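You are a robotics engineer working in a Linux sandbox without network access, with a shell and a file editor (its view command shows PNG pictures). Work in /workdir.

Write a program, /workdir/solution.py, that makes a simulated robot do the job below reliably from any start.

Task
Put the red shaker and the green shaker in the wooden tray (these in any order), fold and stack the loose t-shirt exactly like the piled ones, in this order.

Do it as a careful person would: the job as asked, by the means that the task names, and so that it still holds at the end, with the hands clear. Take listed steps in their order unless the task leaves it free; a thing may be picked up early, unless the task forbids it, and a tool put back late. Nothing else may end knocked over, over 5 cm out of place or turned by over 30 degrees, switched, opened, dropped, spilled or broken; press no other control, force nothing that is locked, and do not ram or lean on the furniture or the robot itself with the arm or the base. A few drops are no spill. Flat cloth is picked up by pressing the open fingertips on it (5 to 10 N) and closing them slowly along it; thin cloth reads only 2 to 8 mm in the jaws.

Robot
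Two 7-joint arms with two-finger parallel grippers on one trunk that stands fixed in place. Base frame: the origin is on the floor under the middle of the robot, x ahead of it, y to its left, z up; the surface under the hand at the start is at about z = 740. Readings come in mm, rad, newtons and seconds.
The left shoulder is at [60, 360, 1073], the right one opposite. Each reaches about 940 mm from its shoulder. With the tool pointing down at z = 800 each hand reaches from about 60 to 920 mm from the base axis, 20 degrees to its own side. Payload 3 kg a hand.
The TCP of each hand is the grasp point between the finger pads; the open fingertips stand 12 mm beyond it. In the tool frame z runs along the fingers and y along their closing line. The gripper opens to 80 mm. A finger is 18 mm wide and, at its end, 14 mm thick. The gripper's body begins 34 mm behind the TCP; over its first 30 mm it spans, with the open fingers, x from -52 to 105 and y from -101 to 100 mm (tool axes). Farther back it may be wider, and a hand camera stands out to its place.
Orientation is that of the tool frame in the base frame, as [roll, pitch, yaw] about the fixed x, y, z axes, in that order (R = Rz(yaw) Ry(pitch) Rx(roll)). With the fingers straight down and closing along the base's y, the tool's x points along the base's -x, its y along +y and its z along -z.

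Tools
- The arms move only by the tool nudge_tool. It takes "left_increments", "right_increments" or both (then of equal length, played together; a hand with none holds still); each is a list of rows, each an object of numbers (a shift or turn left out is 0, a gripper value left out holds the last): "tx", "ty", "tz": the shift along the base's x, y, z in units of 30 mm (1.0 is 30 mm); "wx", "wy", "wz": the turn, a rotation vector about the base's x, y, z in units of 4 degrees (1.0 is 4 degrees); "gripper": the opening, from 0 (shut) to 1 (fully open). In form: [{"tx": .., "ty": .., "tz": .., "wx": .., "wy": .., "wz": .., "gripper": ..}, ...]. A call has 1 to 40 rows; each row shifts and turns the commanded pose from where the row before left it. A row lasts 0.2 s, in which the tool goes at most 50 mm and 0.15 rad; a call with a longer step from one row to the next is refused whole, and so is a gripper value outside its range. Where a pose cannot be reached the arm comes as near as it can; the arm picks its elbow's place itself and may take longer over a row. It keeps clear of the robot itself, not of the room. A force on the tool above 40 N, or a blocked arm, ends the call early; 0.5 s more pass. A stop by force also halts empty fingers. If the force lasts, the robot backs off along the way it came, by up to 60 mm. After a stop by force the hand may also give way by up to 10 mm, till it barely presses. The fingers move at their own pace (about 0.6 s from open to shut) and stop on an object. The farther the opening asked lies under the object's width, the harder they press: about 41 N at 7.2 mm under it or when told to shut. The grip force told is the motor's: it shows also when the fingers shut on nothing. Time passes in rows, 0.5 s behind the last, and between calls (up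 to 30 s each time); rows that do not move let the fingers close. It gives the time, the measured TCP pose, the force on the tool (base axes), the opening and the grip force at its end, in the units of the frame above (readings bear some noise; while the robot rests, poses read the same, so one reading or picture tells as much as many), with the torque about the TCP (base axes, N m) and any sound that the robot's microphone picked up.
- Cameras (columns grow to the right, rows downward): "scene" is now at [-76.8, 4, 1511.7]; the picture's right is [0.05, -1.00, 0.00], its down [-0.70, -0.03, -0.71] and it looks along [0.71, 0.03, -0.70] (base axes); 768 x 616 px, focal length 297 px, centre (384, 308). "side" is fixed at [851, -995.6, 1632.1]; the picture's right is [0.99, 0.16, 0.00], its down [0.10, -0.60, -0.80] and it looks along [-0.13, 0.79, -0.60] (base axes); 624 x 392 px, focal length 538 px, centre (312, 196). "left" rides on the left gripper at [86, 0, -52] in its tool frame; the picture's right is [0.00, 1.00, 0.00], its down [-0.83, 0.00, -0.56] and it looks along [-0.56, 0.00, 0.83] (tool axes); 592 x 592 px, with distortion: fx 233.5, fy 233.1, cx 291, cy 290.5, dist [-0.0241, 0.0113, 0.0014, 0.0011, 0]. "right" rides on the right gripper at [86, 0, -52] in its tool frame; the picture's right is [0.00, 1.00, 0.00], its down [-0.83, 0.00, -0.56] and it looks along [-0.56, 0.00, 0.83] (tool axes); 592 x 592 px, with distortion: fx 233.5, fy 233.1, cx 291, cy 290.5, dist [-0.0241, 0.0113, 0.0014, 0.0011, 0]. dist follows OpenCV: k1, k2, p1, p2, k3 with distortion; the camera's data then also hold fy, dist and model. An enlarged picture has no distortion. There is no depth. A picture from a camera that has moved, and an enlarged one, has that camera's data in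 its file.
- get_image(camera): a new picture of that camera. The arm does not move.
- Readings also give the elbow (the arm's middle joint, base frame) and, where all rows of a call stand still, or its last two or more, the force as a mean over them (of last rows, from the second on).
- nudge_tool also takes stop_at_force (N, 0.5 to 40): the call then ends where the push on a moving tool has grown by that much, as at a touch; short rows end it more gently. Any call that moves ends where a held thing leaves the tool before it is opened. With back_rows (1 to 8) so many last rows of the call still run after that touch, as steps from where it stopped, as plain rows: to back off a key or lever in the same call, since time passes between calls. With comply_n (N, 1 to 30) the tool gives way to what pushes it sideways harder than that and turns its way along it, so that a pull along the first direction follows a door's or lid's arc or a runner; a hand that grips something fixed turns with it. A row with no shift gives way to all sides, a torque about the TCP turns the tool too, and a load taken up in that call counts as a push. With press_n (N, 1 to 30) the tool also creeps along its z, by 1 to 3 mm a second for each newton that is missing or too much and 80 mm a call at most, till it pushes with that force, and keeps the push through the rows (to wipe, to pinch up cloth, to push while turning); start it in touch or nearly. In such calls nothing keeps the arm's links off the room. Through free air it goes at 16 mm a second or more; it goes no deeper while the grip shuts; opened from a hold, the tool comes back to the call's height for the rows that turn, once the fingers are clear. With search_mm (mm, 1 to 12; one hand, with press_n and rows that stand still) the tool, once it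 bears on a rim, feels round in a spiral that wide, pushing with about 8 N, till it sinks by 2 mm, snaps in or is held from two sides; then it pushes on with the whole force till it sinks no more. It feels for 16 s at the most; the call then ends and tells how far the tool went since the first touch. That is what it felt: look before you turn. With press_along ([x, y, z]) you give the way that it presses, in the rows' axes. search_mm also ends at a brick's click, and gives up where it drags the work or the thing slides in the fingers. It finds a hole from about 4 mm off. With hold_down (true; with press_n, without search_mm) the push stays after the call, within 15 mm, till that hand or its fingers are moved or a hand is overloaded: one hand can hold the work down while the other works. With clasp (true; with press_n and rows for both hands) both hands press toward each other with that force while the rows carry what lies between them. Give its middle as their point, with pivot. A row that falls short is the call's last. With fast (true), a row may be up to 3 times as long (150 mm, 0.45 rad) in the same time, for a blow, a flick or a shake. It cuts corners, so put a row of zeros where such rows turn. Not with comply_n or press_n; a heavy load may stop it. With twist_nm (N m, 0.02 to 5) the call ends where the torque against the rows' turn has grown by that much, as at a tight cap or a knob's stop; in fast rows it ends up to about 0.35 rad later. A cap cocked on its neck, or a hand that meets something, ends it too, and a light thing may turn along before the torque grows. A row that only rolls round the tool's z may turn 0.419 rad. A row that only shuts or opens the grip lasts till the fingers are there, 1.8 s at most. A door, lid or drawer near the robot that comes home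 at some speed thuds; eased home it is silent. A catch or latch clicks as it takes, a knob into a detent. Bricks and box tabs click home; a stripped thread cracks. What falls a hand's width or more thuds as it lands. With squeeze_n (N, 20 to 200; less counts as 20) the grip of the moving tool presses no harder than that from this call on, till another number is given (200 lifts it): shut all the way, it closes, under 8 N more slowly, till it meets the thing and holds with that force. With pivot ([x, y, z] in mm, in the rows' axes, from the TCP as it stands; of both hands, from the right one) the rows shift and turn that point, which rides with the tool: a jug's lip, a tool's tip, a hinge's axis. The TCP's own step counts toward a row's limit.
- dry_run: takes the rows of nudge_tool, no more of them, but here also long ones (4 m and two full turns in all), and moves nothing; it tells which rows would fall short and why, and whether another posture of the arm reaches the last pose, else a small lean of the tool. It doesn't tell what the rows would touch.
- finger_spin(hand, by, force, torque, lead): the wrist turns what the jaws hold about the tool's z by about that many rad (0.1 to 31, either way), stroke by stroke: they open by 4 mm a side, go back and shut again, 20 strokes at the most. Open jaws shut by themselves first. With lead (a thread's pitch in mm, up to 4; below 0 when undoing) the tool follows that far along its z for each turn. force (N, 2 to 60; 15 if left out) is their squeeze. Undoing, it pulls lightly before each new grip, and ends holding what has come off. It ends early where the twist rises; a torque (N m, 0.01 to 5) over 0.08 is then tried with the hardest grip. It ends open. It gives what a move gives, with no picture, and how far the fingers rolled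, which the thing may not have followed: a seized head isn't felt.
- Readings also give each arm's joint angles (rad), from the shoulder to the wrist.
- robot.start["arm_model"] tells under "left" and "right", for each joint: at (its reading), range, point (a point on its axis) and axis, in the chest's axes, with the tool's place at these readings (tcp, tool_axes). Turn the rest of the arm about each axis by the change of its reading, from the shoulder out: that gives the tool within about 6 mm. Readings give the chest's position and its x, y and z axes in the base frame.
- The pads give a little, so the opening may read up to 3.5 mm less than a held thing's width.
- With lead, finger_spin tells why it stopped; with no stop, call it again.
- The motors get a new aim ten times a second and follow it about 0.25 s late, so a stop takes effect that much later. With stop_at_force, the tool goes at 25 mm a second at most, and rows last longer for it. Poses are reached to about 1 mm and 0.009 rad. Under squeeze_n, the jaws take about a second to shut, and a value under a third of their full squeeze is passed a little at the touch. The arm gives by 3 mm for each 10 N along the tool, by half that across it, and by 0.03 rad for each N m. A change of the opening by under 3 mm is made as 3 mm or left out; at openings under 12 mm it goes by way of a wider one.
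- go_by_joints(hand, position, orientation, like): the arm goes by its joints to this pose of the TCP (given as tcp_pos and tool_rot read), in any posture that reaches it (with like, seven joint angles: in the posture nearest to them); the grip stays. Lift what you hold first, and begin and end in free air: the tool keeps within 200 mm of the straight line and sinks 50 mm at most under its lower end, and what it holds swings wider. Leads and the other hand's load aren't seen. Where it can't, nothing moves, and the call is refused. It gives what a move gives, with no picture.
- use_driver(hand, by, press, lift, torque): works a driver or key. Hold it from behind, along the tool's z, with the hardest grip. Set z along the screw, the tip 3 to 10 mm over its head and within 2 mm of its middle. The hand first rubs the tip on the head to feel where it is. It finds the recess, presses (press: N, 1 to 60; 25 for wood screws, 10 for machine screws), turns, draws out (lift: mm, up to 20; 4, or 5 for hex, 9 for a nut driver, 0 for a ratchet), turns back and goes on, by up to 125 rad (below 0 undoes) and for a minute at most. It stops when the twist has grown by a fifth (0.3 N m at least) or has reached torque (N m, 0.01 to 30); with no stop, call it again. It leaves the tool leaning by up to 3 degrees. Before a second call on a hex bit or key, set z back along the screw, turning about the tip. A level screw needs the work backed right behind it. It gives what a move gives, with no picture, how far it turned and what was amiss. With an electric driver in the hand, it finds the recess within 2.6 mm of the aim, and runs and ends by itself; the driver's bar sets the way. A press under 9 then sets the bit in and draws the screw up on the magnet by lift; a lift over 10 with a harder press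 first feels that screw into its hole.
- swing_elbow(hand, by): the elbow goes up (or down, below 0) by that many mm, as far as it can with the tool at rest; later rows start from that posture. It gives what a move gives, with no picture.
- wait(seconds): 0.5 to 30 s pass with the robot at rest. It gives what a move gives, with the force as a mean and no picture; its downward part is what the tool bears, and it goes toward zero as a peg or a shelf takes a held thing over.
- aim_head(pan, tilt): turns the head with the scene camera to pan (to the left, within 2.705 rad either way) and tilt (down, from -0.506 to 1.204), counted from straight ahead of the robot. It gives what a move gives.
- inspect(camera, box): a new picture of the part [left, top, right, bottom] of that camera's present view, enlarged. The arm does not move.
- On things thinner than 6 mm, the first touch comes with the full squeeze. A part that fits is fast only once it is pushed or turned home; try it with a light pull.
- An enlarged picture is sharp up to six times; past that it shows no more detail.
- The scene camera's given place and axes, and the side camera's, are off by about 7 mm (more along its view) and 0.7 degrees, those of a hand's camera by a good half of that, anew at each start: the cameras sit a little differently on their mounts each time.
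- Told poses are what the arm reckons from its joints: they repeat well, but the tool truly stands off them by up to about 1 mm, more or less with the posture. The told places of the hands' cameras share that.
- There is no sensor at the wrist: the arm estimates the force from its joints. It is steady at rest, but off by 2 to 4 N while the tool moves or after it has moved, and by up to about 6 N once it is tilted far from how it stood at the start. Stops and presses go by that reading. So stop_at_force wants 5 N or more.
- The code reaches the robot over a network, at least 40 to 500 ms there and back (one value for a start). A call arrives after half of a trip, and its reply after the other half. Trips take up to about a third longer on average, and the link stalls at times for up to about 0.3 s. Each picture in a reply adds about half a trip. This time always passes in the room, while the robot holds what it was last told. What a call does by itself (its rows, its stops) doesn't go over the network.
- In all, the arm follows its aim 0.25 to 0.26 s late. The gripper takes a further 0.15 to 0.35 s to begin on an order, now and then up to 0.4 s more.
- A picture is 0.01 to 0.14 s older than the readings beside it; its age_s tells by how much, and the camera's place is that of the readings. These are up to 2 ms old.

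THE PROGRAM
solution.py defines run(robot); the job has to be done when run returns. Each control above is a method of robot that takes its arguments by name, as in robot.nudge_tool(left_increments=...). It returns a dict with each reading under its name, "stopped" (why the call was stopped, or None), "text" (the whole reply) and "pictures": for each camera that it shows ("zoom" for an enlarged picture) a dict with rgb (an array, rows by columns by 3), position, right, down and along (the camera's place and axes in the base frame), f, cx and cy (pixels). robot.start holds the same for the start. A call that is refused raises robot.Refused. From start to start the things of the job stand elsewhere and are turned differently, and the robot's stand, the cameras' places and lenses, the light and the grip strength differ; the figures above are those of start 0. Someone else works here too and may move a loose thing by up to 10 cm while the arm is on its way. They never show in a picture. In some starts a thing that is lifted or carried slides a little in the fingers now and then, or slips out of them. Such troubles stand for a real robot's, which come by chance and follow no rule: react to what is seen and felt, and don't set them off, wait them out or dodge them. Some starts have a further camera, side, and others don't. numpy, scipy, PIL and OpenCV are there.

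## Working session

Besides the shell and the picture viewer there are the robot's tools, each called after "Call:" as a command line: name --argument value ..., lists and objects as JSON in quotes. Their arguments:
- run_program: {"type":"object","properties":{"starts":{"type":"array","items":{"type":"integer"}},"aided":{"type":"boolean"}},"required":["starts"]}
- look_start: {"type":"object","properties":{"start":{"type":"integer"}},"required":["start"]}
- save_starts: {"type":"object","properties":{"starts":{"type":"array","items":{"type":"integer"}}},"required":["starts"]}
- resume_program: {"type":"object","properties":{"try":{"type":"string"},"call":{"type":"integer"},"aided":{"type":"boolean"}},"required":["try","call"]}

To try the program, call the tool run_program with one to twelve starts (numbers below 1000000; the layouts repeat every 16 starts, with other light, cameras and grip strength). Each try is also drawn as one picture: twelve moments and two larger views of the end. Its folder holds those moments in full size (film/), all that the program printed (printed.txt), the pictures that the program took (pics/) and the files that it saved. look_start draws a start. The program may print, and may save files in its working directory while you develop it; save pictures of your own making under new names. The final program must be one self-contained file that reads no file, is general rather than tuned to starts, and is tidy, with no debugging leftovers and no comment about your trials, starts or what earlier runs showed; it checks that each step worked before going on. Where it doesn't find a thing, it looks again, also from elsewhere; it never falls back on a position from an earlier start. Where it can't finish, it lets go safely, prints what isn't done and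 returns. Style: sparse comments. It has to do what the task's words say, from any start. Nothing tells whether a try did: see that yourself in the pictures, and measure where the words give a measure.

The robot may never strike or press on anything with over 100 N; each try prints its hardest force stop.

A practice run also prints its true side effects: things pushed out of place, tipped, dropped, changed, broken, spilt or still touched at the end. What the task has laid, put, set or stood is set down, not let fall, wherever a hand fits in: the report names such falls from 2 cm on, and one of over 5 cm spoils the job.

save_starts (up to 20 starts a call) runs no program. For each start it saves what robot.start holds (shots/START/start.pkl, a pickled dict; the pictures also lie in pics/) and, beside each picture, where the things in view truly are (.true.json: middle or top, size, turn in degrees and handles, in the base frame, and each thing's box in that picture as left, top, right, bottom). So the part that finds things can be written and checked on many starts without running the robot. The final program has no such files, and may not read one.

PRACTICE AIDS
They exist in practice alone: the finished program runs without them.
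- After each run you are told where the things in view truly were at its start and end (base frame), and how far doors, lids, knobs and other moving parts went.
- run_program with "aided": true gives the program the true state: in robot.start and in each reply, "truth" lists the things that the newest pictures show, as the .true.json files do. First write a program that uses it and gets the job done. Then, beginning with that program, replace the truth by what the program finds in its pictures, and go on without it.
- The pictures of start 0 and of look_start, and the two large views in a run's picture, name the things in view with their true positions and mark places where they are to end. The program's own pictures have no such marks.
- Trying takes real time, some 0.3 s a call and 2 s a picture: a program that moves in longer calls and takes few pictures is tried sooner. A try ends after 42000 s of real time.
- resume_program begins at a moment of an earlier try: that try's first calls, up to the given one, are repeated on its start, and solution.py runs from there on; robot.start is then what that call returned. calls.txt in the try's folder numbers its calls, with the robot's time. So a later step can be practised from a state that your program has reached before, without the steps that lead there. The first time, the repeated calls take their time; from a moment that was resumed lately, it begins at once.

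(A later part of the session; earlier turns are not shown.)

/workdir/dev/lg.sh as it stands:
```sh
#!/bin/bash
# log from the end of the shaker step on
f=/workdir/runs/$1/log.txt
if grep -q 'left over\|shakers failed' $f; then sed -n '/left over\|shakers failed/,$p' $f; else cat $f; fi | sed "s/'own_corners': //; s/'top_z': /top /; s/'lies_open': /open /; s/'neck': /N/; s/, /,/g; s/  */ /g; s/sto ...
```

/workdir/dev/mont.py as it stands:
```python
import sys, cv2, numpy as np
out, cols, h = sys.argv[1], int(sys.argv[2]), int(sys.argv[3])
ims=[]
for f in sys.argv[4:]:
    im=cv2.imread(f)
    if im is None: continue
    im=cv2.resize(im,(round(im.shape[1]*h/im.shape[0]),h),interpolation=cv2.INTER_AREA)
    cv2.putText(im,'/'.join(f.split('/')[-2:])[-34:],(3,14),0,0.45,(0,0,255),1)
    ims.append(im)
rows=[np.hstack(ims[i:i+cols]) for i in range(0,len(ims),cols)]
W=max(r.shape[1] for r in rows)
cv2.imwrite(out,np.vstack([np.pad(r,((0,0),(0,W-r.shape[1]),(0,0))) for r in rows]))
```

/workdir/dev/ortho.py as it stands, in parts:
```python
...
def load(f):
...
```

View /workdir/tmp/m.png

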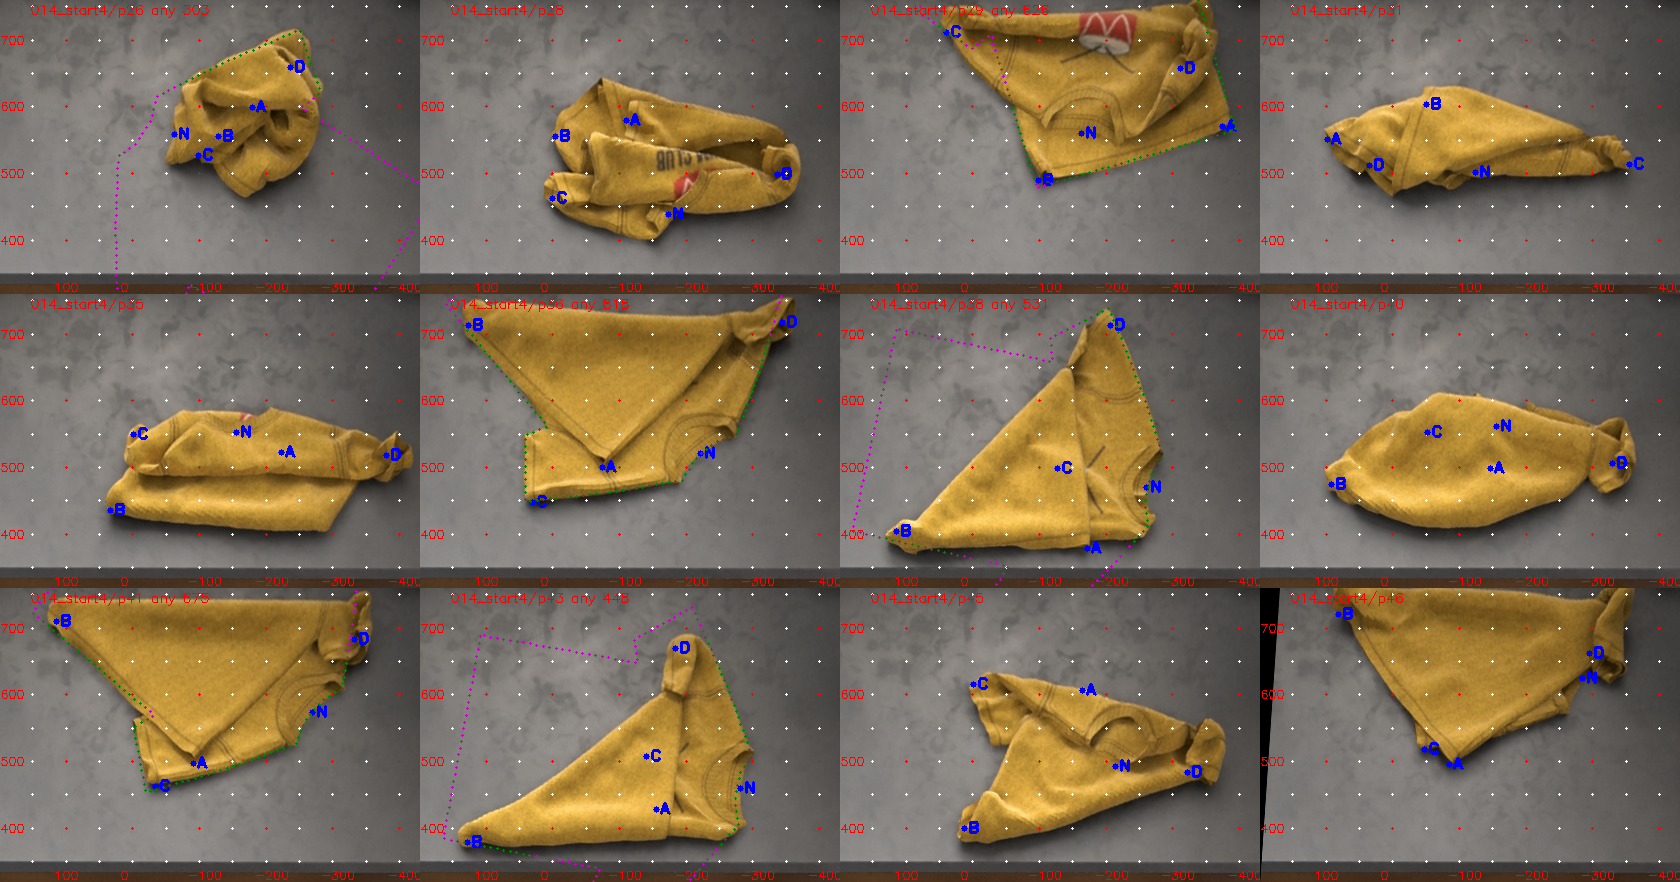

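```bash
cd /workdir; dev/lg.sh 014_start11 200 | grep -v 'travel\|follow\|told\| down ' | head -90; python3 dev/stages.py 4 1.5 014_start11
```

```text
[141.6|436] left over []
[141.6|436] variant {'rounds': 7,'accept': True,'shoulder': 24,'hem': 8}
[148.7|458] p22 left {top 813,[[778,232,741],[754,294,741],[737,333,745],[815,158,741]],open 0.24,N[779,355,741]}
[159.4|488] p23 right {top 813,[[778,232,741],[754,294,741],[737,333,745],[815,158,741]],open 0.24,N[779,355,741]}
[164.4|503] p24 scene {top 813,[[778,232,741],[754,294,741],[737,333,745],[815,158,741]],open 0.24,N[779,355,741]}
[164.4|503] pile [ 594.84 -104.91] 0.08913959260106265 [99.88 88.79] 37.0 room -8.780203922424974 737.02604839642 mark [-54.7 0.92]
[164.4|507] p25 scene {top 813,[[778,232,741],[754,294,741],[737,333,745],[815,158,741]],open 0.24,N[779,355,741]}
[164.4|507] fit any score 317 origin [718.59 132.39] angle 92 matched 0.19 area 39
[172.0|529] p26 left {top 813,[[778,232,741],[754,294,741],[737,333,745],[815,158,741]],open 0.24,N[779,355,741]}
[172.0|529] tips [array([839.,133.]),array([757.,139.]),array([669.,211.]),array([657.,288.]),array([746.,375.]),array([810.,346.])] shoulders 0
[183.4|791] shut l[826. 151. 756.] o5.2 f44 F[0.4 1.2 6.6]
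[198.5|1252] p27 scene {top 792,[[645,182,741],[574,316,741],[611,421,745],[619,17,757]],open 0.34,N[639,226,765]}
[198.5|1252] ends [array([596., 4.]),array([668., 29.]),array([672.,186.]),array([511.,281.]),array([537.,356.]),array([687.,361.]),array([620.,421.])]
[215.2|1594] shut l[622. 406. 754.] o3.8 f15 F[-0.4 0.2 7.3] r[606. 22. 754.] o9.0 f7 F[-0.3 -0.4 7. ]
[221.0|1841] taut 384.8489063319831 -> 434.84890633198313 l[ 430. 491. 1119.] o3.8 f14 F[ 0.8 -2.8 -1.2] r[ 432. 56. 1120.] o8.8 f7 F[-0.4 2.7 -0.3]
[233.9|2198] p28 scene {top 774,[[539,46,748],[481,352,750],[792,494,754],[796,60,752]],open 0.74,N[724,260,742]}
[233.9|2198] fit any score 871 origin [500.71 204.46] angle 6 matched 0.53 area 112
[233.9|2198] side 1 [ 0. 0.99 0.99 0. 388.15] True
[233.9|2198] side -1 [ 0. 0.95 0.96 0.02 383.03] True
[241.8|2222] p29 left {top 774,[[539,46,748],[481,352,750],[792,494,754],[796,60,752]],open 0.74,N[724,260,742]}
[241.8|2222] tips [array([833., 52.]),array([795., 39.]),array([535., 52.]),array([797.,495.]),array([487.,352.]),array([728.,432.])] shoulders 0
[256.3|2596] shut l[813. 63. 755.] o6.0 f20 F[0.8 0.4 7. ]
[271.4|3293] p30 scene {top 788,[[741,188,749],[609,325,742],[539,399,741],[602,12,755]],open 0.4,N[630,193,758]}
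[271.4|3293] ends [array([649., 13.]),array([582., 8.]),array([741.,192.]),array([494.,291.]),array([624.,342.]),array([513.,370.]),array([550.,403.])]
[283.5|3478] shut l[548. 390. 754.] o3.5 f44 F[0.1 0.4 3.3] r[632. 25. 760.] o2.5 f44 F[ 0.4 -0.6 6.7]
[290.1|3675] taut 374.54738597865634 -> 424.5473859786564 l[ 430. 481. 1120.] o3.5 f44 F[ 0. -1.5 -0.1] r[ 431. 55. 1120.] o2.5 f44 F[-0.7 1.1 1.8]
[302.8|3942] p31 scene {top 773,[[489,68,744],[480,377,752],[763,481,743],[737,78,746]],open 0.69,N[731,277,742]}
[302.8|3943] fit any score 904 origin [480.03 228.26] angle 361 matched 0.55 area 106
[302.8|3943] side 1 [ 0. 0.98 0.98 0.01 385.16] True
[302.8|3943] side -1 [ 0. 1. 1. 0.01 385.22] True
[310.7|3965] p32 left {top 773,[[489,68,744],[480,377,752],[763,481,743],[737,78,746]],open 0.69,N[731,277,742]}
[310.7|3966] tips [array([780., 52.]),array([489., 75.]),array([774.,484.]),array([483.,378.]),array([734.,431.])] shoulders 0
[322.2|4159] shut l[761. 64. 754.] o6.5 f28 F[-2. 0.1 8. ]
[337.5|4531] p33 scene {top 795,[[685,217,746],[624,280,742],[689,401,750],[603,9,751]],open 0.35,N[601,201,758]}
[337.5|4531] ends [array([590., 6.]),array([658., 12.]),array([508.,289.]),array([611.,359.]),array([682.,407.])]
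[355.8|4891] shut l[678. 393. 754.] o4.5 f11 F[-0.2 0.1 6.9] r[602. 23. 757.] o6.2 f26 F[-0.1 -1. 6.9]
[361.9|5118] taut 377.9136070781778 -> 412.76004668439066 l[ 431. 476. 1117.] o4.2 f11 F[ 1. 0. -0.7] r[ 431. 64. 1120.] o6.2 f26 F[-0.5 1.9 0.8]
[374.9|5432] p34 scene {top 789,[[561,8,742],[492,307,752],[789,471,744],[791,52,758]],open 0.66,N[709,226,744]}
[374.9|5432] fit any score 897 origin [519.93 165.2 ] angle 10 matched 0.54 area 102
[374.9|5432] side 1 [ 0. 0.99 0.98 0.02 388.08] True
[374.9|5432] side -1 [ 0. 1. 1. 0.06 383.08] True
[382.8|5455] p35 left {top 789,[[561,8,742],[492,307,752],[789,471,744],[791,52,758]],open 0.66,N[709,226,744]}
[382.8|5455] tips [array([561., 11.]),array([791., 19.]),array([813., 86.]),array([787.,469.]),array([494.,304.]),array([733.,406.])] shoulders 0
[396.7|5721] shut l[572. 31. 754.] o4.0 f17 F[0.3 1.3 7. ]
[412.6|6076] p36 scene {top 784,[[624,31,742],[573,201,741],[714,427,744],[696,322,753]],open 0.32,N[575,403,760]}
[412.6|6076] ends [array([633., 9.]),array([559.,208.]),array([563.,281.]),array([739.,344.]),array([537.,397.]),array([613.,437.]),array([706.,446.])]
[427.0|6273] shut l[698. 435. 756.] o4.0 f44 F[-1. -0.4 7.8] r[630. 29. 755.] o4.5 f44 F[ 1.1 -2.5 6.7]
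[433.8|6507] taut 411.21003910552497 -> 461.210039105525 l[ 430. 517. 1118.] o3.8 f44 F[ 0.6 -1.6 -0.6] r[ 430. 56. 1119.] o4.5 f44 F[0.6 0.1 0.8]
[447.4|6783] p37 scene {top 777,[[785,69,745],[612,249,749],[789,500,743],[481,151,746]],open 0.64,N[563,399,742]}
[447.4|6784] fit any score 792 origin [875.18 119.43] angle 137 matched 0.42 area 95
[447.4|6784] side 1 [ 1. 0.4 0.98 -0.04 368.23] False
[447.4|6784] side -1 [ 1. 0. 0. 0. 384.85] False
[454.3|6806] p38 left {top 777,[[785,69,745],[612,249,749],[789,500,743],[481,151,746]],open 0.64,N[563,399,742]}
[454.3|6806] tips [array([783., 48.]),array([486.,144.]),array([576.,138.]),array([788.,520.]),array([795.,462.]),array([522.,365.]),array([595.,449.])] shoulders 2
[471.6|7073] shut l[537. 325. 755.] o4.0 f9 F[0.1 1.5 6.7]
[486.9|7408] p39 scene {top 784,[[514,369,756],[675,384,742],[635,297,758],[603,176,771]],open 0.41,N[665,56,750]}
[486.9|7408] ends [array([608., 14.]),array([666., 33.]),array([697., 96.]),array([756.,322.]),array([488.,361.]),array([679.,390.])]
[503.7|7702] shut l[682. 376. 754.] o4.5 f14 F[ 1.9 -0.8 7.1] r[617. 32. 757.] o9.0 f44 F[0.8 0. 7.8]
[510.4|7921] taut 350.65957935477894 -> 400.659579354779 l[ 430. 456. 1117.] o4.2 f12 F[-0.3 -1.4 -1.5] r[ 431. 56. 1118.] o8.8 f44 F[0.9 1.9 0.4]
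[523.4|8180] p40 scene {top 787,[[521,306,742],[768,460,745],[681,302,758],[693,175,770]],open 0.47,N[810,104,742]}
[523.4|8180] fit any score 519 origin [656.26 397.16] angle 303 matched 0.31 area 71
[530.7|8200] p41 left {top 787,[[521,306,742],[768,460,745],[681,302,758],[693,175,770]],open 0.47,N[810,104,742]}
[530.7|8200] tips [array([819., 58.]),array([824.,145.]),array([526.,307.]),array([776.,468.])] shoulders 0
[541.9|8349] shut l[801. 71. 755.] o7.0 f25 F[0.4 0.7 7.4]
[558.7|8773] p42 scene {top 805,[[671,295,742],[536,363,750],[556,184,756],[607,9,745]],open 0.33,N[590,40,770]}
[558.7|8773] ends [array([673., 16.]),array([554., 21.]),array([524., 61.]),array([673.,293.]),array([620.,336.]),array([540.,362.])]
[574.4|9031] shut l[546. 348. 754.] o3.5 f18 F[0. 1.7 7. ] r[659. 31. 764.] o2.8 f44 F[-1.1 -1. 7. ]
[581.1|9183] taut 336.9216643057812 -> 386.9216643057812 l[ 429. 443. 1119.] o3.2 f18 F[ 0.8 -0.9 -1.4] r[ 431. 55. 1120.] o2.8 f44 F[ 1.2 0.6 -0.2]
[595.0|9358] p43 scene {top 785,[[656,274,742],[779,448,743],[518,260,750],[686,129,741]],open 0.52,N[618,52,747]}
[595.0|9359] fit any score 621 origin [885.58 390.86] angle 239 matched 0.32 area 75
[595.0|9359] side 1 [ 0. 0. 0. 0. 377.98] False
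[595.0|9359] side -1 [ 0.65 0.26 1. -0.37 363.56] False
[608.5|9451] shut l[782. 428. 754.] o3.2 f44 F[-1. -0.3 7. ] r[615. 85. 756.] o2.0 f44 F[ 0. -1.3 6.9]
[613.6|9543] stretched 380.909277498839 -> 395.0 {'right': 26.0,'left': 30} l[ 736. 476. 1111.] o3.0 f44 F[ 0.7 -2.4 -0.7] r[ 734. 78. 1112.] o2.0 f44 F[0.1 1.4 0.1]
[613.6|9551] p44 scene {top 1113,[[773,423,843],[734,490,1086],[707,196,932],[763,138,823]],open 0.16,N[727,55,1038]}
[613.6|9551] fit hanging score 928 origin [1010.6 474.33] angle -88 matched 0.65 area 95
[613.6|9551] hanging print 0 holds [[1.0,92.0],[396.0,81.0]] beyond 10 low edge [-153.35 -162.71 -155.64]
[622.4|9689] Traceback (most recent call last):
 File "solution.py",line 1620,in run
 step.run()
 ~~~~~~~~^^
 File "solution.py",line 1290,in run
 raise Trouble('the t-shirt could not be folded neatly')
<run_path>.Trouble: the t-shirt could not be folded neatly

[627.1|9701] p45 scene {top 763,[[738,428,755],[464,488,742],[621,197,741],[767,106,756]],open 0.75,N[533,55,746]}
[634.1|9718] p46 right {top 763,[[738,428,755],[464,488,742],[621,197,741],[767,106,756]],open 0.75,N[533,55,746]}
[639.2|9730] p47 scene {top 763,[[738,428,755],[464,488,742],[621,197,741],[767,106,756]],open 0.75,N[533,55,746]}
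[639.2|9735] [{'name': 'yellow t-shirt','centre': [590.0,242.0,746.0],'corners': [[457.0,483.0,753.0],[478.0,54.0,751.0],[779.0,112.0,746.0],[749.0,429.0,753.0]],top 763.0}]
```

View /workdir/tmp/m.png

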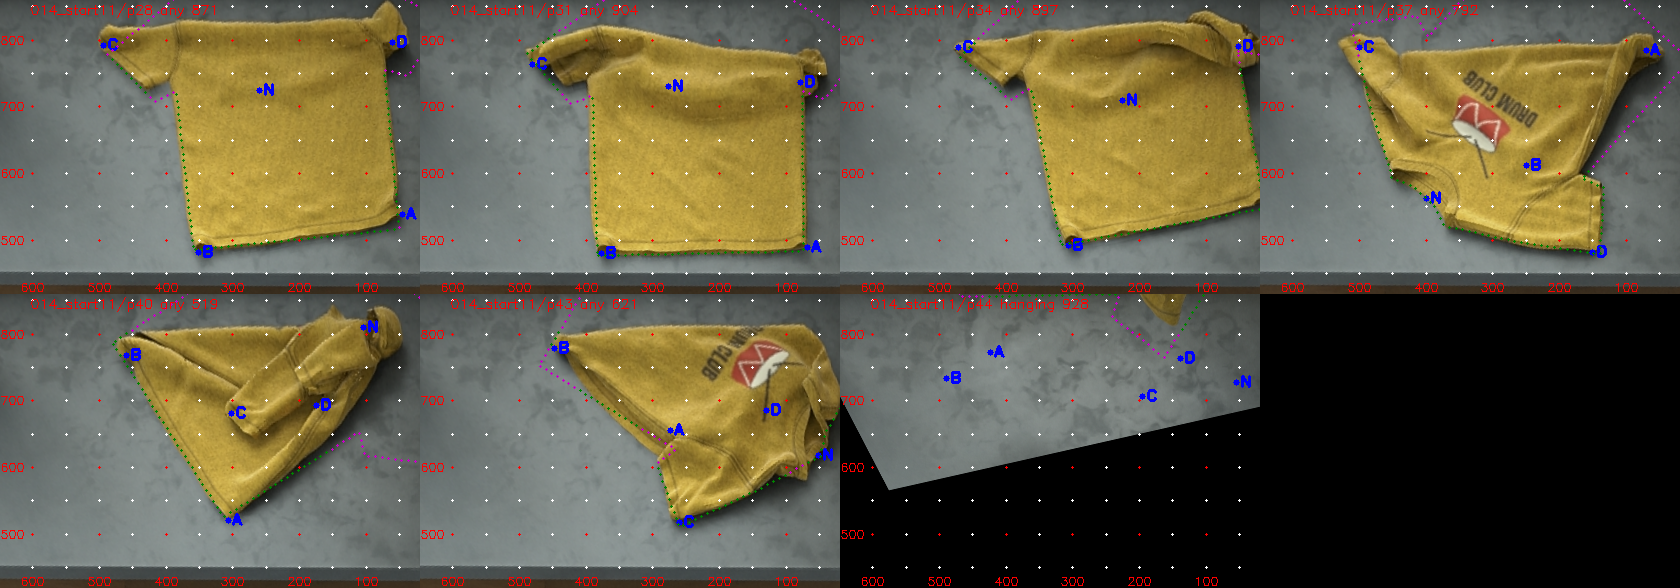

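```bash
cd /workdir; dev/lg.sh 014_start2 230 | grep -v 'travel\|follow\| down ' | head -90; python3 dev/stages.py 4 1.5 014_start2
```

```text
[146.0|491] left over []
[146.0|491] variant {'rounds': 7,'accept': True,'inset': 24,'bite': 48,'rest': 24}
[152.5|512] p25 left {top 813,[[674,275,741],[632,326,741],[604,358,745],[733,216,741]],open 0.24,N[637,392,741]}
[162.9|544] p26 right {top 813,[[674,275,741],[632,326,741],[604,358,745],[733,216,741]],open 0.24,N[637,392,741]}
[167.4|559] p27 scene {top 813,[[674,275,741],[632,326,741],[604,358,745],[733,216,741]],open 0.24,N[637,392,741]}
[167.4|559] pile [ 595.91 -146.94] -0.015457034213596867 [98.69 88.57] 39.0 room -57.16080326608456 692.8391967339154 mark [-54.54 0.38]
[167.4|562] p28 scene {top 813,[[674,275,741],[632,326,741],[604,358,745],[733,216,741]],open 0.24,N[637,392,741]}
[167.4|562] fit any score 301 origin [652.97 160.97] angle 111 matched 0.18 area 39
[174.0|584] p29 left {top 813,[[674,275,741],[632,326,741],[604,358,745],[733,216,741]],open 0.24,N[637,392,741]}
[174.0|584] tips [array([763.,200.]),array([688.,180.]),array([587.,212.]),array([542.,293.]),array([596.,401.]),array([664.,395.])] shoulders 0
[184.8|839] shut l[746. 212. 756.] o6.0 f22 F[ 1.2 -0.3 6. ]
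[199.1|1281] p30 scene {top 798,[[672,123,741],[604,309,741],[600,357,741],[624,-33,756]],open 0.39,N[570,171,779]}
[199.1|1281] ends [array([601.,-36.]),array([651.,-41.]),array([713.,148.]),array([731.,182.]),array([536.,243.]),array([752.,273.]),array([683.,319.]),array([620.,366.])]
[214.0|1625] shut l[619. 352. 755.] o4.2 f12 F[-0.1 -0.4 7.2] r[615. -20. 756.] o6.5 f33 F[3.4 1.2 6.2]
[219.5|1883] taut 371.48594992333955 -> 421.48594992333955 l[ 433. 429. 1121.] o4.2 f12 F[ 0.4 -5.4 -0.9] r[ 431. 8. 1118.] o6.4 f34 F[0.6 2.4 0. ]
[237.9|2374] p31 scene {top 777,[[589,-31,742],[512,277,747],[766,416,741],[801,-23,755]],open 0.61,N[717,205,761]}
[237.9|2375] fit any score 825 origin [542.17 122.73] angle 12 matched 0.52 area 93
[237.9|2375] side 1 [ 0. 0.99 0.99 -0.05 384.06] True
[237.9|2375] side -1 [ 0. 1. 1. 0.08 379.76] True
[244.6|2397] p32 left {top 777,[[589,-31,742],[512,277,747],[766,416,741],[801,-23,755]],open 0.61,N[717,205,761]}
[244.6|2397] tips [array([797.,-37.]),array([591.,-27.]),array([749.,-29.]),array([785.,424.]),array([516.,274.]),array([800.,123.]),array([801.,226.])] shoulders 0
[256.0|2639] shut l[782. -20. 760.] o5.0 f44 F[1.6 0.1 6.8]
[276.8|3245] p33 scene {top 785,[[786,193,742],[635,359,742],[558,368,743],[611,10,784]],open 0.47,N[592,162,754]}
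[276.8|3245] ends [array([629.,-40.]),array([658., 7.]),array([548.,100.]),array([536.,129.]),array([516.,181.]),array([511.,195.]),array([783.,194.]),array([744.,246.]),array([485.,295.]),array([631.,366.]),array([539.,366.])]
[292.4|3609] shut l[545. 353. 757.] o4.6 f12 F[ 1.9 -0.9 5.9] r[623. -20. 757.] o5.9 f34 F[ 1.3 -0.2 6.8]
[298.0|3874] taut 381.1997885688583 -> 422.74871256889315 l[ 433. 435. 1120.] o4.5 f12 F[ 1. -3.1 0.5] r[ 434. 12. 1119.] o5.8 f33 F[ 2.1 1.6 -0.8]
[310.1|4195] p34 scene {top 787,[[594,183,742],[733,443,751],[772,428,753],[793,37,785]],open 0.37,N[678,194,746]}
[310.1|4196] fit any score 472 origin [1072.01 244.96] angle 186 matched 0.33 area 58
[317.4|4218] p35 left {top 787,[[594,183,742],[733,443,751],[772,428,753],[793,37,785]],open 0.37,N[678,194,746]}
[317.4|4218] tips [array([805., 5.]),array([600.,180.]),array([785.,429.]),array([738.,444.]),array([784.,170.]),array([780.,213.])] shoulders 0
[327.6|4416] shut l[789. 21. 756.] o7.7 f30 F[ 0.4 -0.8 7.7]
[343.2|4855] p36 scene {top 798,[[762,178,742],[542,347,744],[578,297,741],[603,-24,773]],open 0.34,N[641,140,742]}
[343.2|4855] ends [array([611.,-39.]),array([666.,-38.]),array([759.,182.]),array([511.,284.]),array([607.,336.]),array([538.,347.])]
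[360.1|5281] shut l[544. 334. 755.] o3.3 f8 F[ 1.7 -0.1 6.9] r[623. -21. 755.] o8.5 f38 F[2. 2. 7.2]
[364.8|5532] taut 364.07359641011453 -> 414.07359641011453 l[ 431. 423. 1119.] o3.2 f7 F[ 0.5 -4.2 0.8] r[ 432. 7. 1120.] o8.4 f38 F[1.3 2.4 0.1]
[376.3|5868] p37 scene {top 793,[[657,176,742],[773,414,746],[505,208,750],[761,-1,776]],open 0.52,N[675,15,750]}
[376.3|5869] fit any score 743 origin [865.83 379.34] angle 244 matched 0.38 area 83
[376.3|5869] side 1 [ 0.68 0. 0. 0. 381.66] False
[376.3|5869] side -1 [ 1. 0.23 1. -0.38 363.91] False
[390.1|6022] shut l[790. 401. 756.] o2.4 f44 F[-0.8 -1.7 7.2] r[616. 65. 755.] o2.6 f33 F[0.4 0.2 6.9]
[394.9|6150] stretched 377.6361134824231 -> 395.0 {'right': 26.0,'left': 30} l[ 735. 427. 1116.] o2.2 f44 F[-0.4 -1.5 0.6] r[ 733. 31. 1114.] o2.5 f32 F[ 1.3 1.9 -1.3]
[394.9|6158] p38 scene {top 1113,[[739,375,831],[743,423,1096],[709,115,954],[762,66,790]],open 0.14,N[746,5,1035]}
[394.9|6158] fit hanging score 814 origin [992.23 415.88] angle -86 matched 0.61 area 104
[394.9|6158] hanging print 0 holds [[-4.0,114.0],[390.0,89.0]] beyond 34 low edge [-188.81 -176.22 -154.49]
[407.9|6393] p39 scene {top 761,[[757,372,745],[474,432,748],[602,124,741],[791,47,758]],open 0.78,N[538,-4,742]}
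[407.9|6394] fit any score 1186 origin [621.63 405.54] angle 258 matched 0.64 area 115
[407.9|6394] side 1 [ 0.96 0.99 0.99 0.01 374.44] True
[407.9|6394] side -1 [ 0.32 0.99 0.88 0.15 375.77] True
[422.3|6551] shut l[703. 371. 756.] o3.6 f44 F[ 0.4 -2.8 5.8] r[619. 8. 755.] o3.1 f37 F[-0.5 0.5 7.8]
[427.4|6699] stretched 373.2447049191748 -> 395.0 {'right': 26.0,'left': 44} l[ 720. 427. 1100.] o3.6 f44 F[ 0.4 -2.8 0.6] r[ 719. 30. 1100.] o3.0 f37 F[ 0.3 1.8 -0.1]
[427.4|6707] p40 scene {top 1101,[[732,442,1057],[711,434,859],[727,106,778],[764,119,952]],open 0.12,N[719,10,1020]}
[427.4|6707] fit hanging score 1449 origin [1003.16 434.11] angle -88 matched 0.92 area 109
[427.4|6707] hanging print 485 [257.17 -1.82] holds [[10.0,87.0],[405.0,73.0]] beyond 15 low edge [-158.77 -154.96 -153.18]
[441.4|7005] p41 scene {top 763,[[633,441,742],[564,429,744],[649,116,741],[508,115,752]],open 0.49,N[579,13,742]}
[441.4|7005] fit strip score 1324 origin [584.02 438.71] angle -91 matched 1.00 area 74
[441.4|7005] widths [(10,np.float64(-86.0),np.float64(92.0)),(65,np.float64(-88.0),np.float64(89.0)),(120,np.float64(-90.0),np.float64(86.0)),(175,np.float64(-89.0),np.float64(82.0)),(230,np.float64(-85.0),np.float64(82.0)),(285,n
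[447.4|7023] p42 left {top 763,[[633,441,742],[564,429,744],[649,116,741],[508,115,752]],open 0.49,N[579,13,742]}
[468.3|7306] left told [643.28 230.3 762.53 -3.15 -0.35 0. ] off [-0.98 -0.7 -2.03 -0. 0.01 -0. ] stopped in row 10 (right hand): the held thing left the tool; the commanded pose is now the measured one []
[468.3|7306] right told [512.35 232.02 761.83 -0.01 0.35 -0. ] off [ 3.35 1.08 -1.53 0. 0. 0.01] stopped in row 10 (right hand): the held thing left the tool; the commanded pose is now the measured one []
[468.3|7306] shut l[642. 230. 760.] o13.3 f0 F[ 0.8 -0.1 2.6] r[516. 233. 760.] o12.4 f2 F[ 1.4 -0.1 2. ]
[468.3|7306] stacking drag 50 span 127.46636458330005 {'left': 48,'right': 48}
[474.7|7440] over pile l[760. -81. 998.] o13.3 f0 F[-0.1 0. -0.1] r[ 759. -218. 996.] o11.9 f0 F[0. 0.5 0.9]
[479.2|7455] on pile l[506. -76. 817.] o13.3 f0 F[ 0.2 -0.9 0.7] r[ 505. -214. 816.] o11.9 f0 F[-0.3 0.8 -0.2]
[499.2|7516] p45 left {top 807,[[561,287,742],[488,173,744],[538,155,741],[455,99,744]],open 0.26,N[530,43,742]}
[509.5|7547] p46 right {top 807,[[561,287,742],[488,173,744],[538,155,741],[455,99,744]],open 0.26,N[530,43,742]}
[514.0|7562] p47 scene {top 807,[[561,287,742],[488,173,744],[538,155,741],[455,99,744]],open 0.26,N[530,43,742]}
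[514.0|7564] stack [ 0.55 -0.32] -0.00 [0.54 0.01] height -1.0 mark [-54.46 0.17] [ 0.08 -0.2 ] beyond 4 [ 1. 0. -0. 1. 0. -7. -5. -2. 4. -0. -1. -2. 2. -0. 1. -0.]
[514.0|7564] pushed back 0.0
[514.0|7564] done
[514.0|7564] [{'name': 'yellow t-shirt','centre': [527.0,121.0,762.0],'corners': [[424.0,200.0,743.0],[476.0,29.0,744.0],[609.0,53.0,749.0],[586.0,286.0,753.0]],top 807.0}]
```

View /workdir/tmp/m.png

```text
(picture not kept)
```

```bash
cd /workdir; which gcc cc g++ clang tcc rustc go; nproc; free -g; python3 -c "import numba" ; python3 -c "import mujoco"; python3 -V; pip list 2>/dev/null | head -30
```

```text
2
               total        used        free      shared  buff/cache   available
Mem:               3           0           3           0           0           3
Swap:              0           0           0
Python 3.13.15which: no gcc in (/usr/local/sbin:/usr/local/bin:/usr/sbin:/usr/bin:/sbin:/bin)
which: no cc in (/usr/local/sbin:/usr/local/bin:/usr/sbin:/usr/bin:/sbin:/bin)
which: no g++ in (/usr/local/sbin:/usr/local/bin:/usr/sbin:/usr/bin:/sbin:/bin)
which: no clang in (/usr/local/sbin:/usr/local/bin:/usr/sbin:/usr/bin:/sbin:/bin)
which: no tcc in (/usr/local/sbin:/usr/local/bin:/usr/sbin:/usr/bin:/sbin:/bin)
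which: no rustc in (/usr/local/sbin:/usr/local/bin:/usr/sbin:/usr/bin:/sbin:/bin)
which: no go in (/usr/local/sbin:/usr/local/bin:/usr/sbin:/usr/bin:/sbin:/bin)
Traceback (most recent call last):
  File "<string>", line 1, in <module>
    import numba
ModuleNotFoundError: No module named 'numba'
```

```bash
cd /workdir; grep -v 'travel\|follow' runs/014_start13/log.txt | sed "s/{'own_corners.*//; s/{'top_z.*//" | cut -c1-220 | head -150
```

```text
[4.0|10] p01 scene 
[5.4|15] p02 scene 
[5.4|17] p03 scene 
[9.4|27] p04 left 
[9.4|28] p05 right 
[12.4|36] p06 left 
[12.4|38] p07 right 
[14.6|45] p08 left 
[14.6|47] p09 right 
[17.6|56] p10 left 
[17.6|58] p11 right 
[17.6|60] calib 693 meet 319 flat 85 [-0.7  -0.53 -0.06 -0.63  0.54  0.49  1.56  0.63 -1.54 -0.16  0.45 -0.6  -0.07  0.48 -0.26  1.02  0.25  1.19]
[17.6|60] front 357.63465934901853 back 896.7505618592377
[27.0|80] left told [457.75 125.59 732.     0.     0.     0.  ] off [ 0.25  1.11 20.3  -0.    0.   -0.  ] stopped in row 8 (left hand): the force on the tool changed by as much as was asked; the commanded pose now li []
[34.8|100] right told [ 790.75 -207.41  732.      0.      0.      0.  ] off [-0.25 -0.39 20.1  -0.    0.    0.  ] stopped in row 8 (right hand): the force on the tool changed by as much as was asked; the commanded pose n
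[36.1|104] {'left': np.float64(752.3), 'right': np.float64(752.1)}
[41.1|119] p12 scene 
[41.1|119] eggs {'red': array([ 486.88, -184.15]), 'green': array([ 668.83, -277.3 ])} tray [ 780.53 -425.4 ] 1.2028272477612412 inside []
[45.0|130] p13 right 
[45.0|130] egg green [ 651.39 -272.4 ] 3.182300899467641 [ 651.39 -272.4   765.      0.04    0.      0.  ]
[46.6|136] p14 right 
[46.6|136] egg green [ 650.72 -272.31] 3.180720465276876 [ 650.72 -272.31  765.      0.04    0.      0.  ]
[50.5|148] gripped 40.7 23.1
[53.4|161] p15 right 
[53.4|161] tray not seen well from the hand
[55.1|169] p16 right 
[55.1|169] tray [ 780.53 -425.4 ] 1.2028272477612412 [75.02 54.55] other None
[55.1|170] dry every row is in reach
[60.5|189] right told [ 793.48 -391.81  772.     -1.53    0.      0.  ] off [ 0.12 -0.59 15.2  -0.    0.   -0.  ] stopped in row 1 (right hand): the force on the tool changed by as much as was asked; the commanded pose n
[60.5|189] release [ 793.48 -391.81  772.     -1.53    0.      0.  ] at [ 0.12 -0.59 15.2  -0.    0.   -0.  ] [-1.6 -0.6 -0.5] 40.7
[62.1|195] dry every row is in reach
[68.2|221] right told [ 794.12 -398.49  772.      0.56    0.      0.  ] off [-0.22  0.49 15.   -0.    0.   -0.01] stopped in row 1 (right hand): the force on the tool changed by as much as was asked; the commanded pose n
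[68.2|221] release [ 794.12 -398.49  772.      0.56    0.      0.  ] at [-0.22  0.49 15.   -0.    0.   -0.01] [-2.  -1.6  0.3] 40.7
[69.8|228] dry every row is in reach
[73.8|244] right told [ 803.16 -408.4   772.     -0.35    0.      0.  ] off [-0.86  0.1  24.7   0.    0.    0.01] stopped in row 1 (right hand): the force on the tool changed by as much as was asked; the commanded pose n
[73.8|244] release [ 803.16 -408.4   772.     -0.35    0.      0.  ] at [-0.86  0.1  24.7   0.    0.    0.01] [-0.7 -1.  -1. ] 40.7
[75.3|250] dry every row is in reach
[78.4|261] right told [ 804.88 -412.28  772.     -0.09    0.      0.  ] off [ 0.72 -0.12 26.4  -0.   -0.   -0.  ] stopped in row 1 (right hand): the force on the tool changed by as much as was asked; the commanded pose n
[78.4|261] release [ 804.88 -412.28  772.     -0.09    0.      0.  ] at [ 0.72 -0.12 26.4  -0.   -0.   -0.  ] [-2.4 -2.7 -1.9] 40.3
[80.1|269] dry every row is in reach
[84.1|284] right told [ 795.84 -402.36  772.      0.43    0.      0.  ] off [-0.04 -0.44 14.9  -0.    0.   -0.  ] stopped in row 1 (right hand): the force on the tool changed by as much as was asked; the commanded pose n
[84.1|284] release [ 795.84 -402.36  772.      0.43    0.      0.  ] at [-0.04 -0.44 14.9  -0.    0.   -0.  ] [-2.1  0.4  0.5] 40.3
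[85.6|291] dry every row is in reach
[89.1|304] right told [ 791.32 -397.41  772.      0.69    0.      0.  ] off [ 0.08  0.11 15.4  -0.   -0.    0.  ] stopped in row 1 (right hand): the force on the tool changed by as much as was asked; the commanded pose n
[89.1|304] release [ 791.32 -397.41  772.      0.69    0.      0.  ] at [ 0.08  0.11 15.4  -0.   -0.    0.  ] [-2.2 -1.9  2.1] 40.3
[90.7|311] dry every row is in reach
[97.1|352] release [457.75 125.59 766.     0.     0.     0.  ] at [0. 0. 0. 0. 0. 0.] [-2.4 -1.9  1.3] 40.3
[104.4|375] p17 scene 
[104.4|376] eggs {'red': array([ 486.76, -184.54]), 'green': array([463.91, 131.95])} tray [ 784.62 -425.88] 1.1926547764028066 inside []
[108.1|387] p18 right 
[108.1|387] egg red [ 477.52 -179.07] -0.37820700395108137 [ 477.52 -179.07  765.     -0.38    0.      0.  ]
[110.2|394] p19 right 
[110.2|394] egg red [ 477.25 -178.79] 2.756745826865602 [ 477.25 -178.79  765.     -0.38    0.      0.  ]
[114.1|405] gripped 40.3 23.1
[118.7|424] p20 right 
[118.7|424] tray not seen well from the hand
[120.2|432] p21 right 
[120.2|432] tray [ 784.62 -425.88] 1.1926547764028066 [75.67 54.33] other None
[120.2|433] dry every row is in reach
[124.3|448] right told [ 807.43 -409.12  772.     -0.35    0.      0.  ] off [ 0.07  2.52 24.8  -0.    0.    0.  ] stopped in row 1 (right hand): the force on the tool changed by as much as was asked; the commanded pose 
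[124.3|448] release [ 807.43 -409.12  772.     -0.35    0.      0.  ] at [ 0.07  2.52 24.8  -0.    0.    0.  ] [-2.8 -2.6  0.4] 40.3
[126.1|455] dry every row is in reach
[130.8|473] right told [ 798.49 -399.11  772.      0.56    0.      0.  ] off [-0.19 -0.29 15.    0.   -0.   -0.01] stopped in row 1 (right hand): the force on the tool changed by as much as was asked; the commanded pose 
[130.8|473] release [ 798.49 -399.11  772.      0.56    0.      0.  ] at [-0.19 -0.29 15.    0.   -0.   -0.01] [-2.8 -1.5  1.5] 40.3
[132.4|479] dry every row is in reach
[136.9|498] right told [ 806.32 -411.91  772.     -0.09    0.      0.  ] off [ 0.58 -0.99 24.2  -0.    0.    0.  ] stopped in row 1 (right hand): the force on the tool changed by as much as was asked; the commanded pose 
[136.9|498] release [ 806.32 -411.91  772.     -0.09    0.      0.  ] at [ 0.58 -0.99 24.2  -0.    0.    0.  ] [-1.8 -0.9  1.3] 40.3
[138.5|504] dry every row is in reach
[142.0|518] right told [ 804.64 -408.01  772.      0.17    0.      0.  ] off [ 0.96 -0.29 15.2  -0.    0.    0.  ] stopped in row 1 (right hand): the force on the tool changed by as much as was asked; the commanded pose 
[142.0|518] release [ 804.64 -408.01  772.      0.17    0.      0.  ] at [ 0.96 -0.29 15.2  -0.    0.    0.  ] [-0.6 -1.  -0.2] 40.3
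[143.5|525] dry every row is in reach
[147.4|540] release [ 806.32 -411.91  772.     -0.22    0.      0.  ] at [0. 0. 0. 0. 0. 0.] [-3.3  1.3  1.9] 40.3
[154.6|566] p22 scene 
[154.6|566] eggs {'red': array([ 836.03, -411.22]), 'green': array([463.9 , 131.93])} tray [ 795.16 -428.83] 1.1358274064828118 inside ['red']
[158.8|579] p23 right 
[158.8|579] egg green [459.99 134.62] 0.023855433593754305 [459.99 134.62 765.     0.02   0.     0.  ]
[160.5|586] p24 right 
[160.5|586] egg green [458.19 134.3 ] 3.1750939657610813 [458.19 134.3  765.     0.03   0.     0.  ]
[164.6|599] gripped 38.5 23.6
[169.7|627] p25 right 
[169.7|627] tray not seen well from the hand
[171.2|636] p26 right 
[171.2|636] tray [ 795.16 -428.83] 1.1358274064828118 [75.39 54.32] other [ 801.14 -395.84]
[171.2|637] dry every row is in reach
[175.8|659] right told [ 781.26 -458.76  772.      0.69    0.      0.  ] off [-1.06  0.66 15.    0.    0.   -0.  ] stopped in row 1 (right hand): the force on the tool changed by as much as was asked; the commanded pose 
[175.8|659] release [ 781.26 -458.76  772.      0.69    0.      0.  ] at [-1.06  0.66 15.    0.    0.   -0.  ] [-1.   1.5 -0.1] 38.5
[177.4|667] dry every row is in reach
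[180.7|682] right told [ 779.99 -461.48  772.      0.82    0.      0.  ] off [ 0.01 -0.82 15.4  -0.   -0.    0.  ] stopped in row 1 (right hand): the force on the tool changed by as much as was asked; the commanded pose 
[180.7|682] release [ 779.99 -461.48  772.      0.82    0.      0.  ] at [ 0.01 -0.82 15.4  -0.   -0.    0.  ] [-4.  -1.5  0.5] 38.5
[182.2|690] dry every row is in reach
[185.6|709] right told [ 782.52 -456.04  772.      0.56    0.      0.  ] off [ 0.68  0.54 15.2   0.01  0.01 -0.  ] stopped in row 1 (right hand): the force on the tool changed by as much as was asked; the commanded pose 
[185.6|709] release [ 782.52 -456.04  772.      0.56    0.      0.  ] at [ 0.68  0.54 15.2   0.01  0.01 -0.  ] [-1.  -1.6  2.8] 38.5
[187.2|717] dry every row is in reach
[190.9|734] right told [ 779.99 -461.48  772.      0.95    0.      0.  ] off [ 0.11 -0.32 15.3  -0.01 -0.   -0.  ] stopped in row 1 (right hand): the force on the tool changed by as much as was asked; the commanded pose 
[190.9|734] release [ 779.99 -461.48  772.      0.95    0.      0.  ] at [ 0.11 -0.32 15.3  -0.01 -0.   -0.  ] [-0.7 -2.4  0.7] 38.5
[192.4|742] dry every row is in reach
[195.7|758] right told [ 779.99 -461.48  772.      1.08    0.      0.  ] off [-0.29  0.28 15.1   0.01 -0.   -0.  ] stopped in row 1 (right hand): the force on the tool changed by as much as was asked; the commanded pose 
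[195.7|758] release [ 779.99 -461.48  772.      1.08    0.      0.  ] at [-0.29  0.28 15.1   0.01 -0.   -0.  ] [-1.4 -1.3  0.5] 38.5
[197.2|765] dry every row is in reach
[200.5|782] right told [ 779.99 -461.48  772.      1.22    0.      0.  ] off [ 0.41 -0.02 14.8  -0.    0.01  0.  ] stopped in row 1 (right hand): the force on the tool changed by as much as was asked; the commanded pose 
[200.5|782] release [ 779.99 -461.48  772.      1.22    0.      0.  ] at [ 0.41 -0.02 14.8  -0.    0.01  0.  ] [-2.3  0.  -0.2] 38.5
[202.1|791] dry every row is in reach
[207.2|817] release [ 505.75 -240.41  766.      0.      0.      0.  ] at [0. 0. 0. 0. 0. 0.] [-1.6 -2.1  1.8] 38.5
[213.2|837] p27 scene 
[213.2|837] eggs {'red': array([ 838.74, -412.14]), 'green': array([ 519.75, -246.34])} tray [ 798.19 -429.64] 1.1373567224058974 inside ['red']
[216.1|847] p28 right 
[216.1|847] egg green [ 506.66 -240.36] 3.158405428469755 [ 506.66 -240.36  765.      0.02    0.      0.  ]
[217.2|851] p29 right 
[217.2|851] egg green [ 505.34 -240.93] 0.014244486386691745 [ 505.34 -240.93  765.      0.01    0.      0.  ]
[221.2|863] gripped 38.5 23.6
[224.8|882] p30 right 
[224.8|882] tray not seen well from the hand
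[226.3|890] p31 right 
[226.3|890] tray [ 798.19 -429.64] 1.1373567224058974 [75.58 54.57] other [ 802.11 -397.2 ]
[226.3|892] dry every row is in reach
[231.1|912] right told [ 784.33 -459.58  772.      0.69    0.      0.  ] off [-0.93  0.08 15.    0.    0.    0.  ] stopped in row 1 (right hand): the force on the tool changed by as much as was asked; the commanded pose 
[231.1|912] release [ 784.33 -459.58  772.      0.69    0.      0.  ] at [-0.93  0.08 15.    0.    0.    0.  ] [-1.2 -0.9  0.9] 38.5
[232.6|920] dry every row is in reach
[235.9|935] right told [ 783.07 -462.31  772.      0.82    0.      0.  ] off [ 0.53  1.01 15.2   0.    0.   -0.  ] stopped in row 1 (right hand): the force on the tool changed by as much as was asked; the commanded pose 
[235.9|935] release [ 783.07 -462.31  772.      0.82    0.      0.  ] at [ 0.53  1.01 15.2   0.    0.   -0.  ] [-3.6 -0.8  2.7] 38.5
[237.4|943] dry every row is in reach
[240.8|960] right told [ 785.59 -456.86  772.      0.56    0.      0.  ] off [-0.29 -0.74 15.2  -0.   -0.    0.  ] stopped in row 1 (right hand): the force on the tool changed by as much as was asked; the commanded pose 
[240.8|960] release [ 785.59 -456.86  772.      0.56    0.      0.  ] at [-0.29 -0.74 15.2  -0.   -0.    0.  ] [-2.5 -1.7  2.3] 38.5
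[242.4|968] dry every row is in reach
[246.1|986] right told [ 783.07 -462.31  772.      0.95    0.      0.  ] off [ 0.83  0.41 15.2  -0.   -0.   -0.  ] stopped in row 1 (right hand): the force on the tool changed by as much as was asked; the commanded pose 
[246.1|986] release [ 783.07 -462.31  772.      0.95    0.      0.  ] at [ 0.83  0.41 15.2  -0.   -0.   -0.  ] [-1.3 -1.   1.7] 38.5
[247.6|994] dry every row is in reach
[250.8|1008] right told [ 783.07 -462.31  772.      1.08    0.      0.  ] off [-0.77 -0.49 15.1  -0.    0.    0.  ] stopped in row 1 (right hand): the force on the tool changed by as much as was asked; the commanded pose
[250.8|1008] release [ 783.07 -462.31  772.      1.08    0.      0.  ] at [-0.77 -0.49 15.1  -0.    0.    0.  ] [-1.6 -2.7  0.3] 38.5
[252.4|1016] dry every row is in reach
[255.6|1030] right told [ 783.07 -462.31  772.      1.21    0.      0.  ] off [ 0.03  0.71 15.2   0.   -0.    0.  ] stopped in row 1 (right hand): the force on the tool changed by as much as was asked; the commanded pose
[255.6|1030] release [ 783.07 -462.31  772.      1.21    0.      0.  ] at [ 0.03  0.71 15.2   0.   -0.    0.  ] [-1.2 -1.8  1. ] 38.5
[257.2|1039] dry every row is in reach
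[262.9|1066] release [ 439.75 -168.41  766.      0.      0.      0.  ] at [0. 0. 0. 0. 0. 0.] [-1.2 -0.8  0.3] 38.5
[269.1|1087] p32 scene 
[269.1|1088] eggs {'red': array([ 840.28, -413.09]), 'green': array([ 451.87, -175.67])} tray [ 799.71 -431.5 ] 1.1585290623349414 inside ['red']
[272.3|1098] p33 right 
[272.3|1098] egg green [ 440.9  -169.67] -0.012483969066397258 [ 440.9  -169.67  765.     -0.01    0.      0.  ]
[273.2|1102] p34 right 
[273.2|1102] egg green [ 440.15 -169.99] -0.022147267512167522 [ 440.15 -169.99  765.     -0.02    0.      0.  ]
[277.3|1115] gripped 38.5 23.5
[282.0|1138] p35 right 
[282.0|1138] tray not seen well from the hand
[284.2|1150] p36 right 
[284.2|1150] tray [ 799.71 -431.5 ] 1.1585290623349414 [75.89 54.33] other [ 804.35 -396.99]
[284.2|1151] dry every row is in reach
[289.4|1173] right told [ 786.49 -461.74  772.      0.69    0.      0.  ] off [-0.29  1.34 15.2   0.   -0.   -0.  ] stopped in row 1 (right hand): the force on the tool changed by as much as was asked; the commanded pose
[289.4|1173] release [ 786.49 -461.74  772.      0.69    0.      0.  ] at [-0.29  1.34 15.2   0.   -0.   -0.  ] [-1.9 -0.4  1.4] 38.5
[290.9|1181] dry every row is in reach
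[294.1|1196] right told [ 785.29 -464.49  772.      0.82    0.      0.  ] off [ 0.21 -0.41 15.2  -0.   -0.   -0.  ] stopped in row 1 (right hand): the force on the tool changed by as much as was asked; the commanded pose
```

```bash
cd /workdir; python3 dev/mont.py tmp/m.png 3 560 runs/014_start13/p12.jpg runs/014_start13/p15.jpg runs/014_start13/p16.jpg runs/014_start13/p25.jpg runs/014_start13/p26.jpg runs/014_start13/p03.jpg; python3 - <<'E'
import pickle
d=pickle.load(open('/workdir/runs/014_start13/p12.pkl','rb'))
for t in d[1]['truth']:
    if any(k in t['name'] for k in('tray','shaker')): print(t)
E
```

```text
{'name': 'red shaker', 'centre': [475.0, -177.0, 760.0], 'size': [42.0, 42.0, 55.0], 'yaw': 157.0, 'tilt': 97, 'foot_top_z': [736.0, 785.0]}
{'name': 'shaker tray', 'top': [761.0, -417.0, 745.0], 'size': [140.0, 100.0], 'yaw': -113.0}
{'name': 'green shaker', 'centre': [648.0, -272.0, 760.0], 'size': [42.0, 42.0, 55.0], 'yaw': -179.0, 'tilt': 97, 'foot_top_z': [736.0, 785.0]}
{'name': 'scrap tray', 'centre': [474.0, 685.0, 755.0], 'size': [100.0, 100.0, 30.0], 'yaw': -90.0, 'tilt': 0, 'foot_top_z': [740.0, 770.0]}
```

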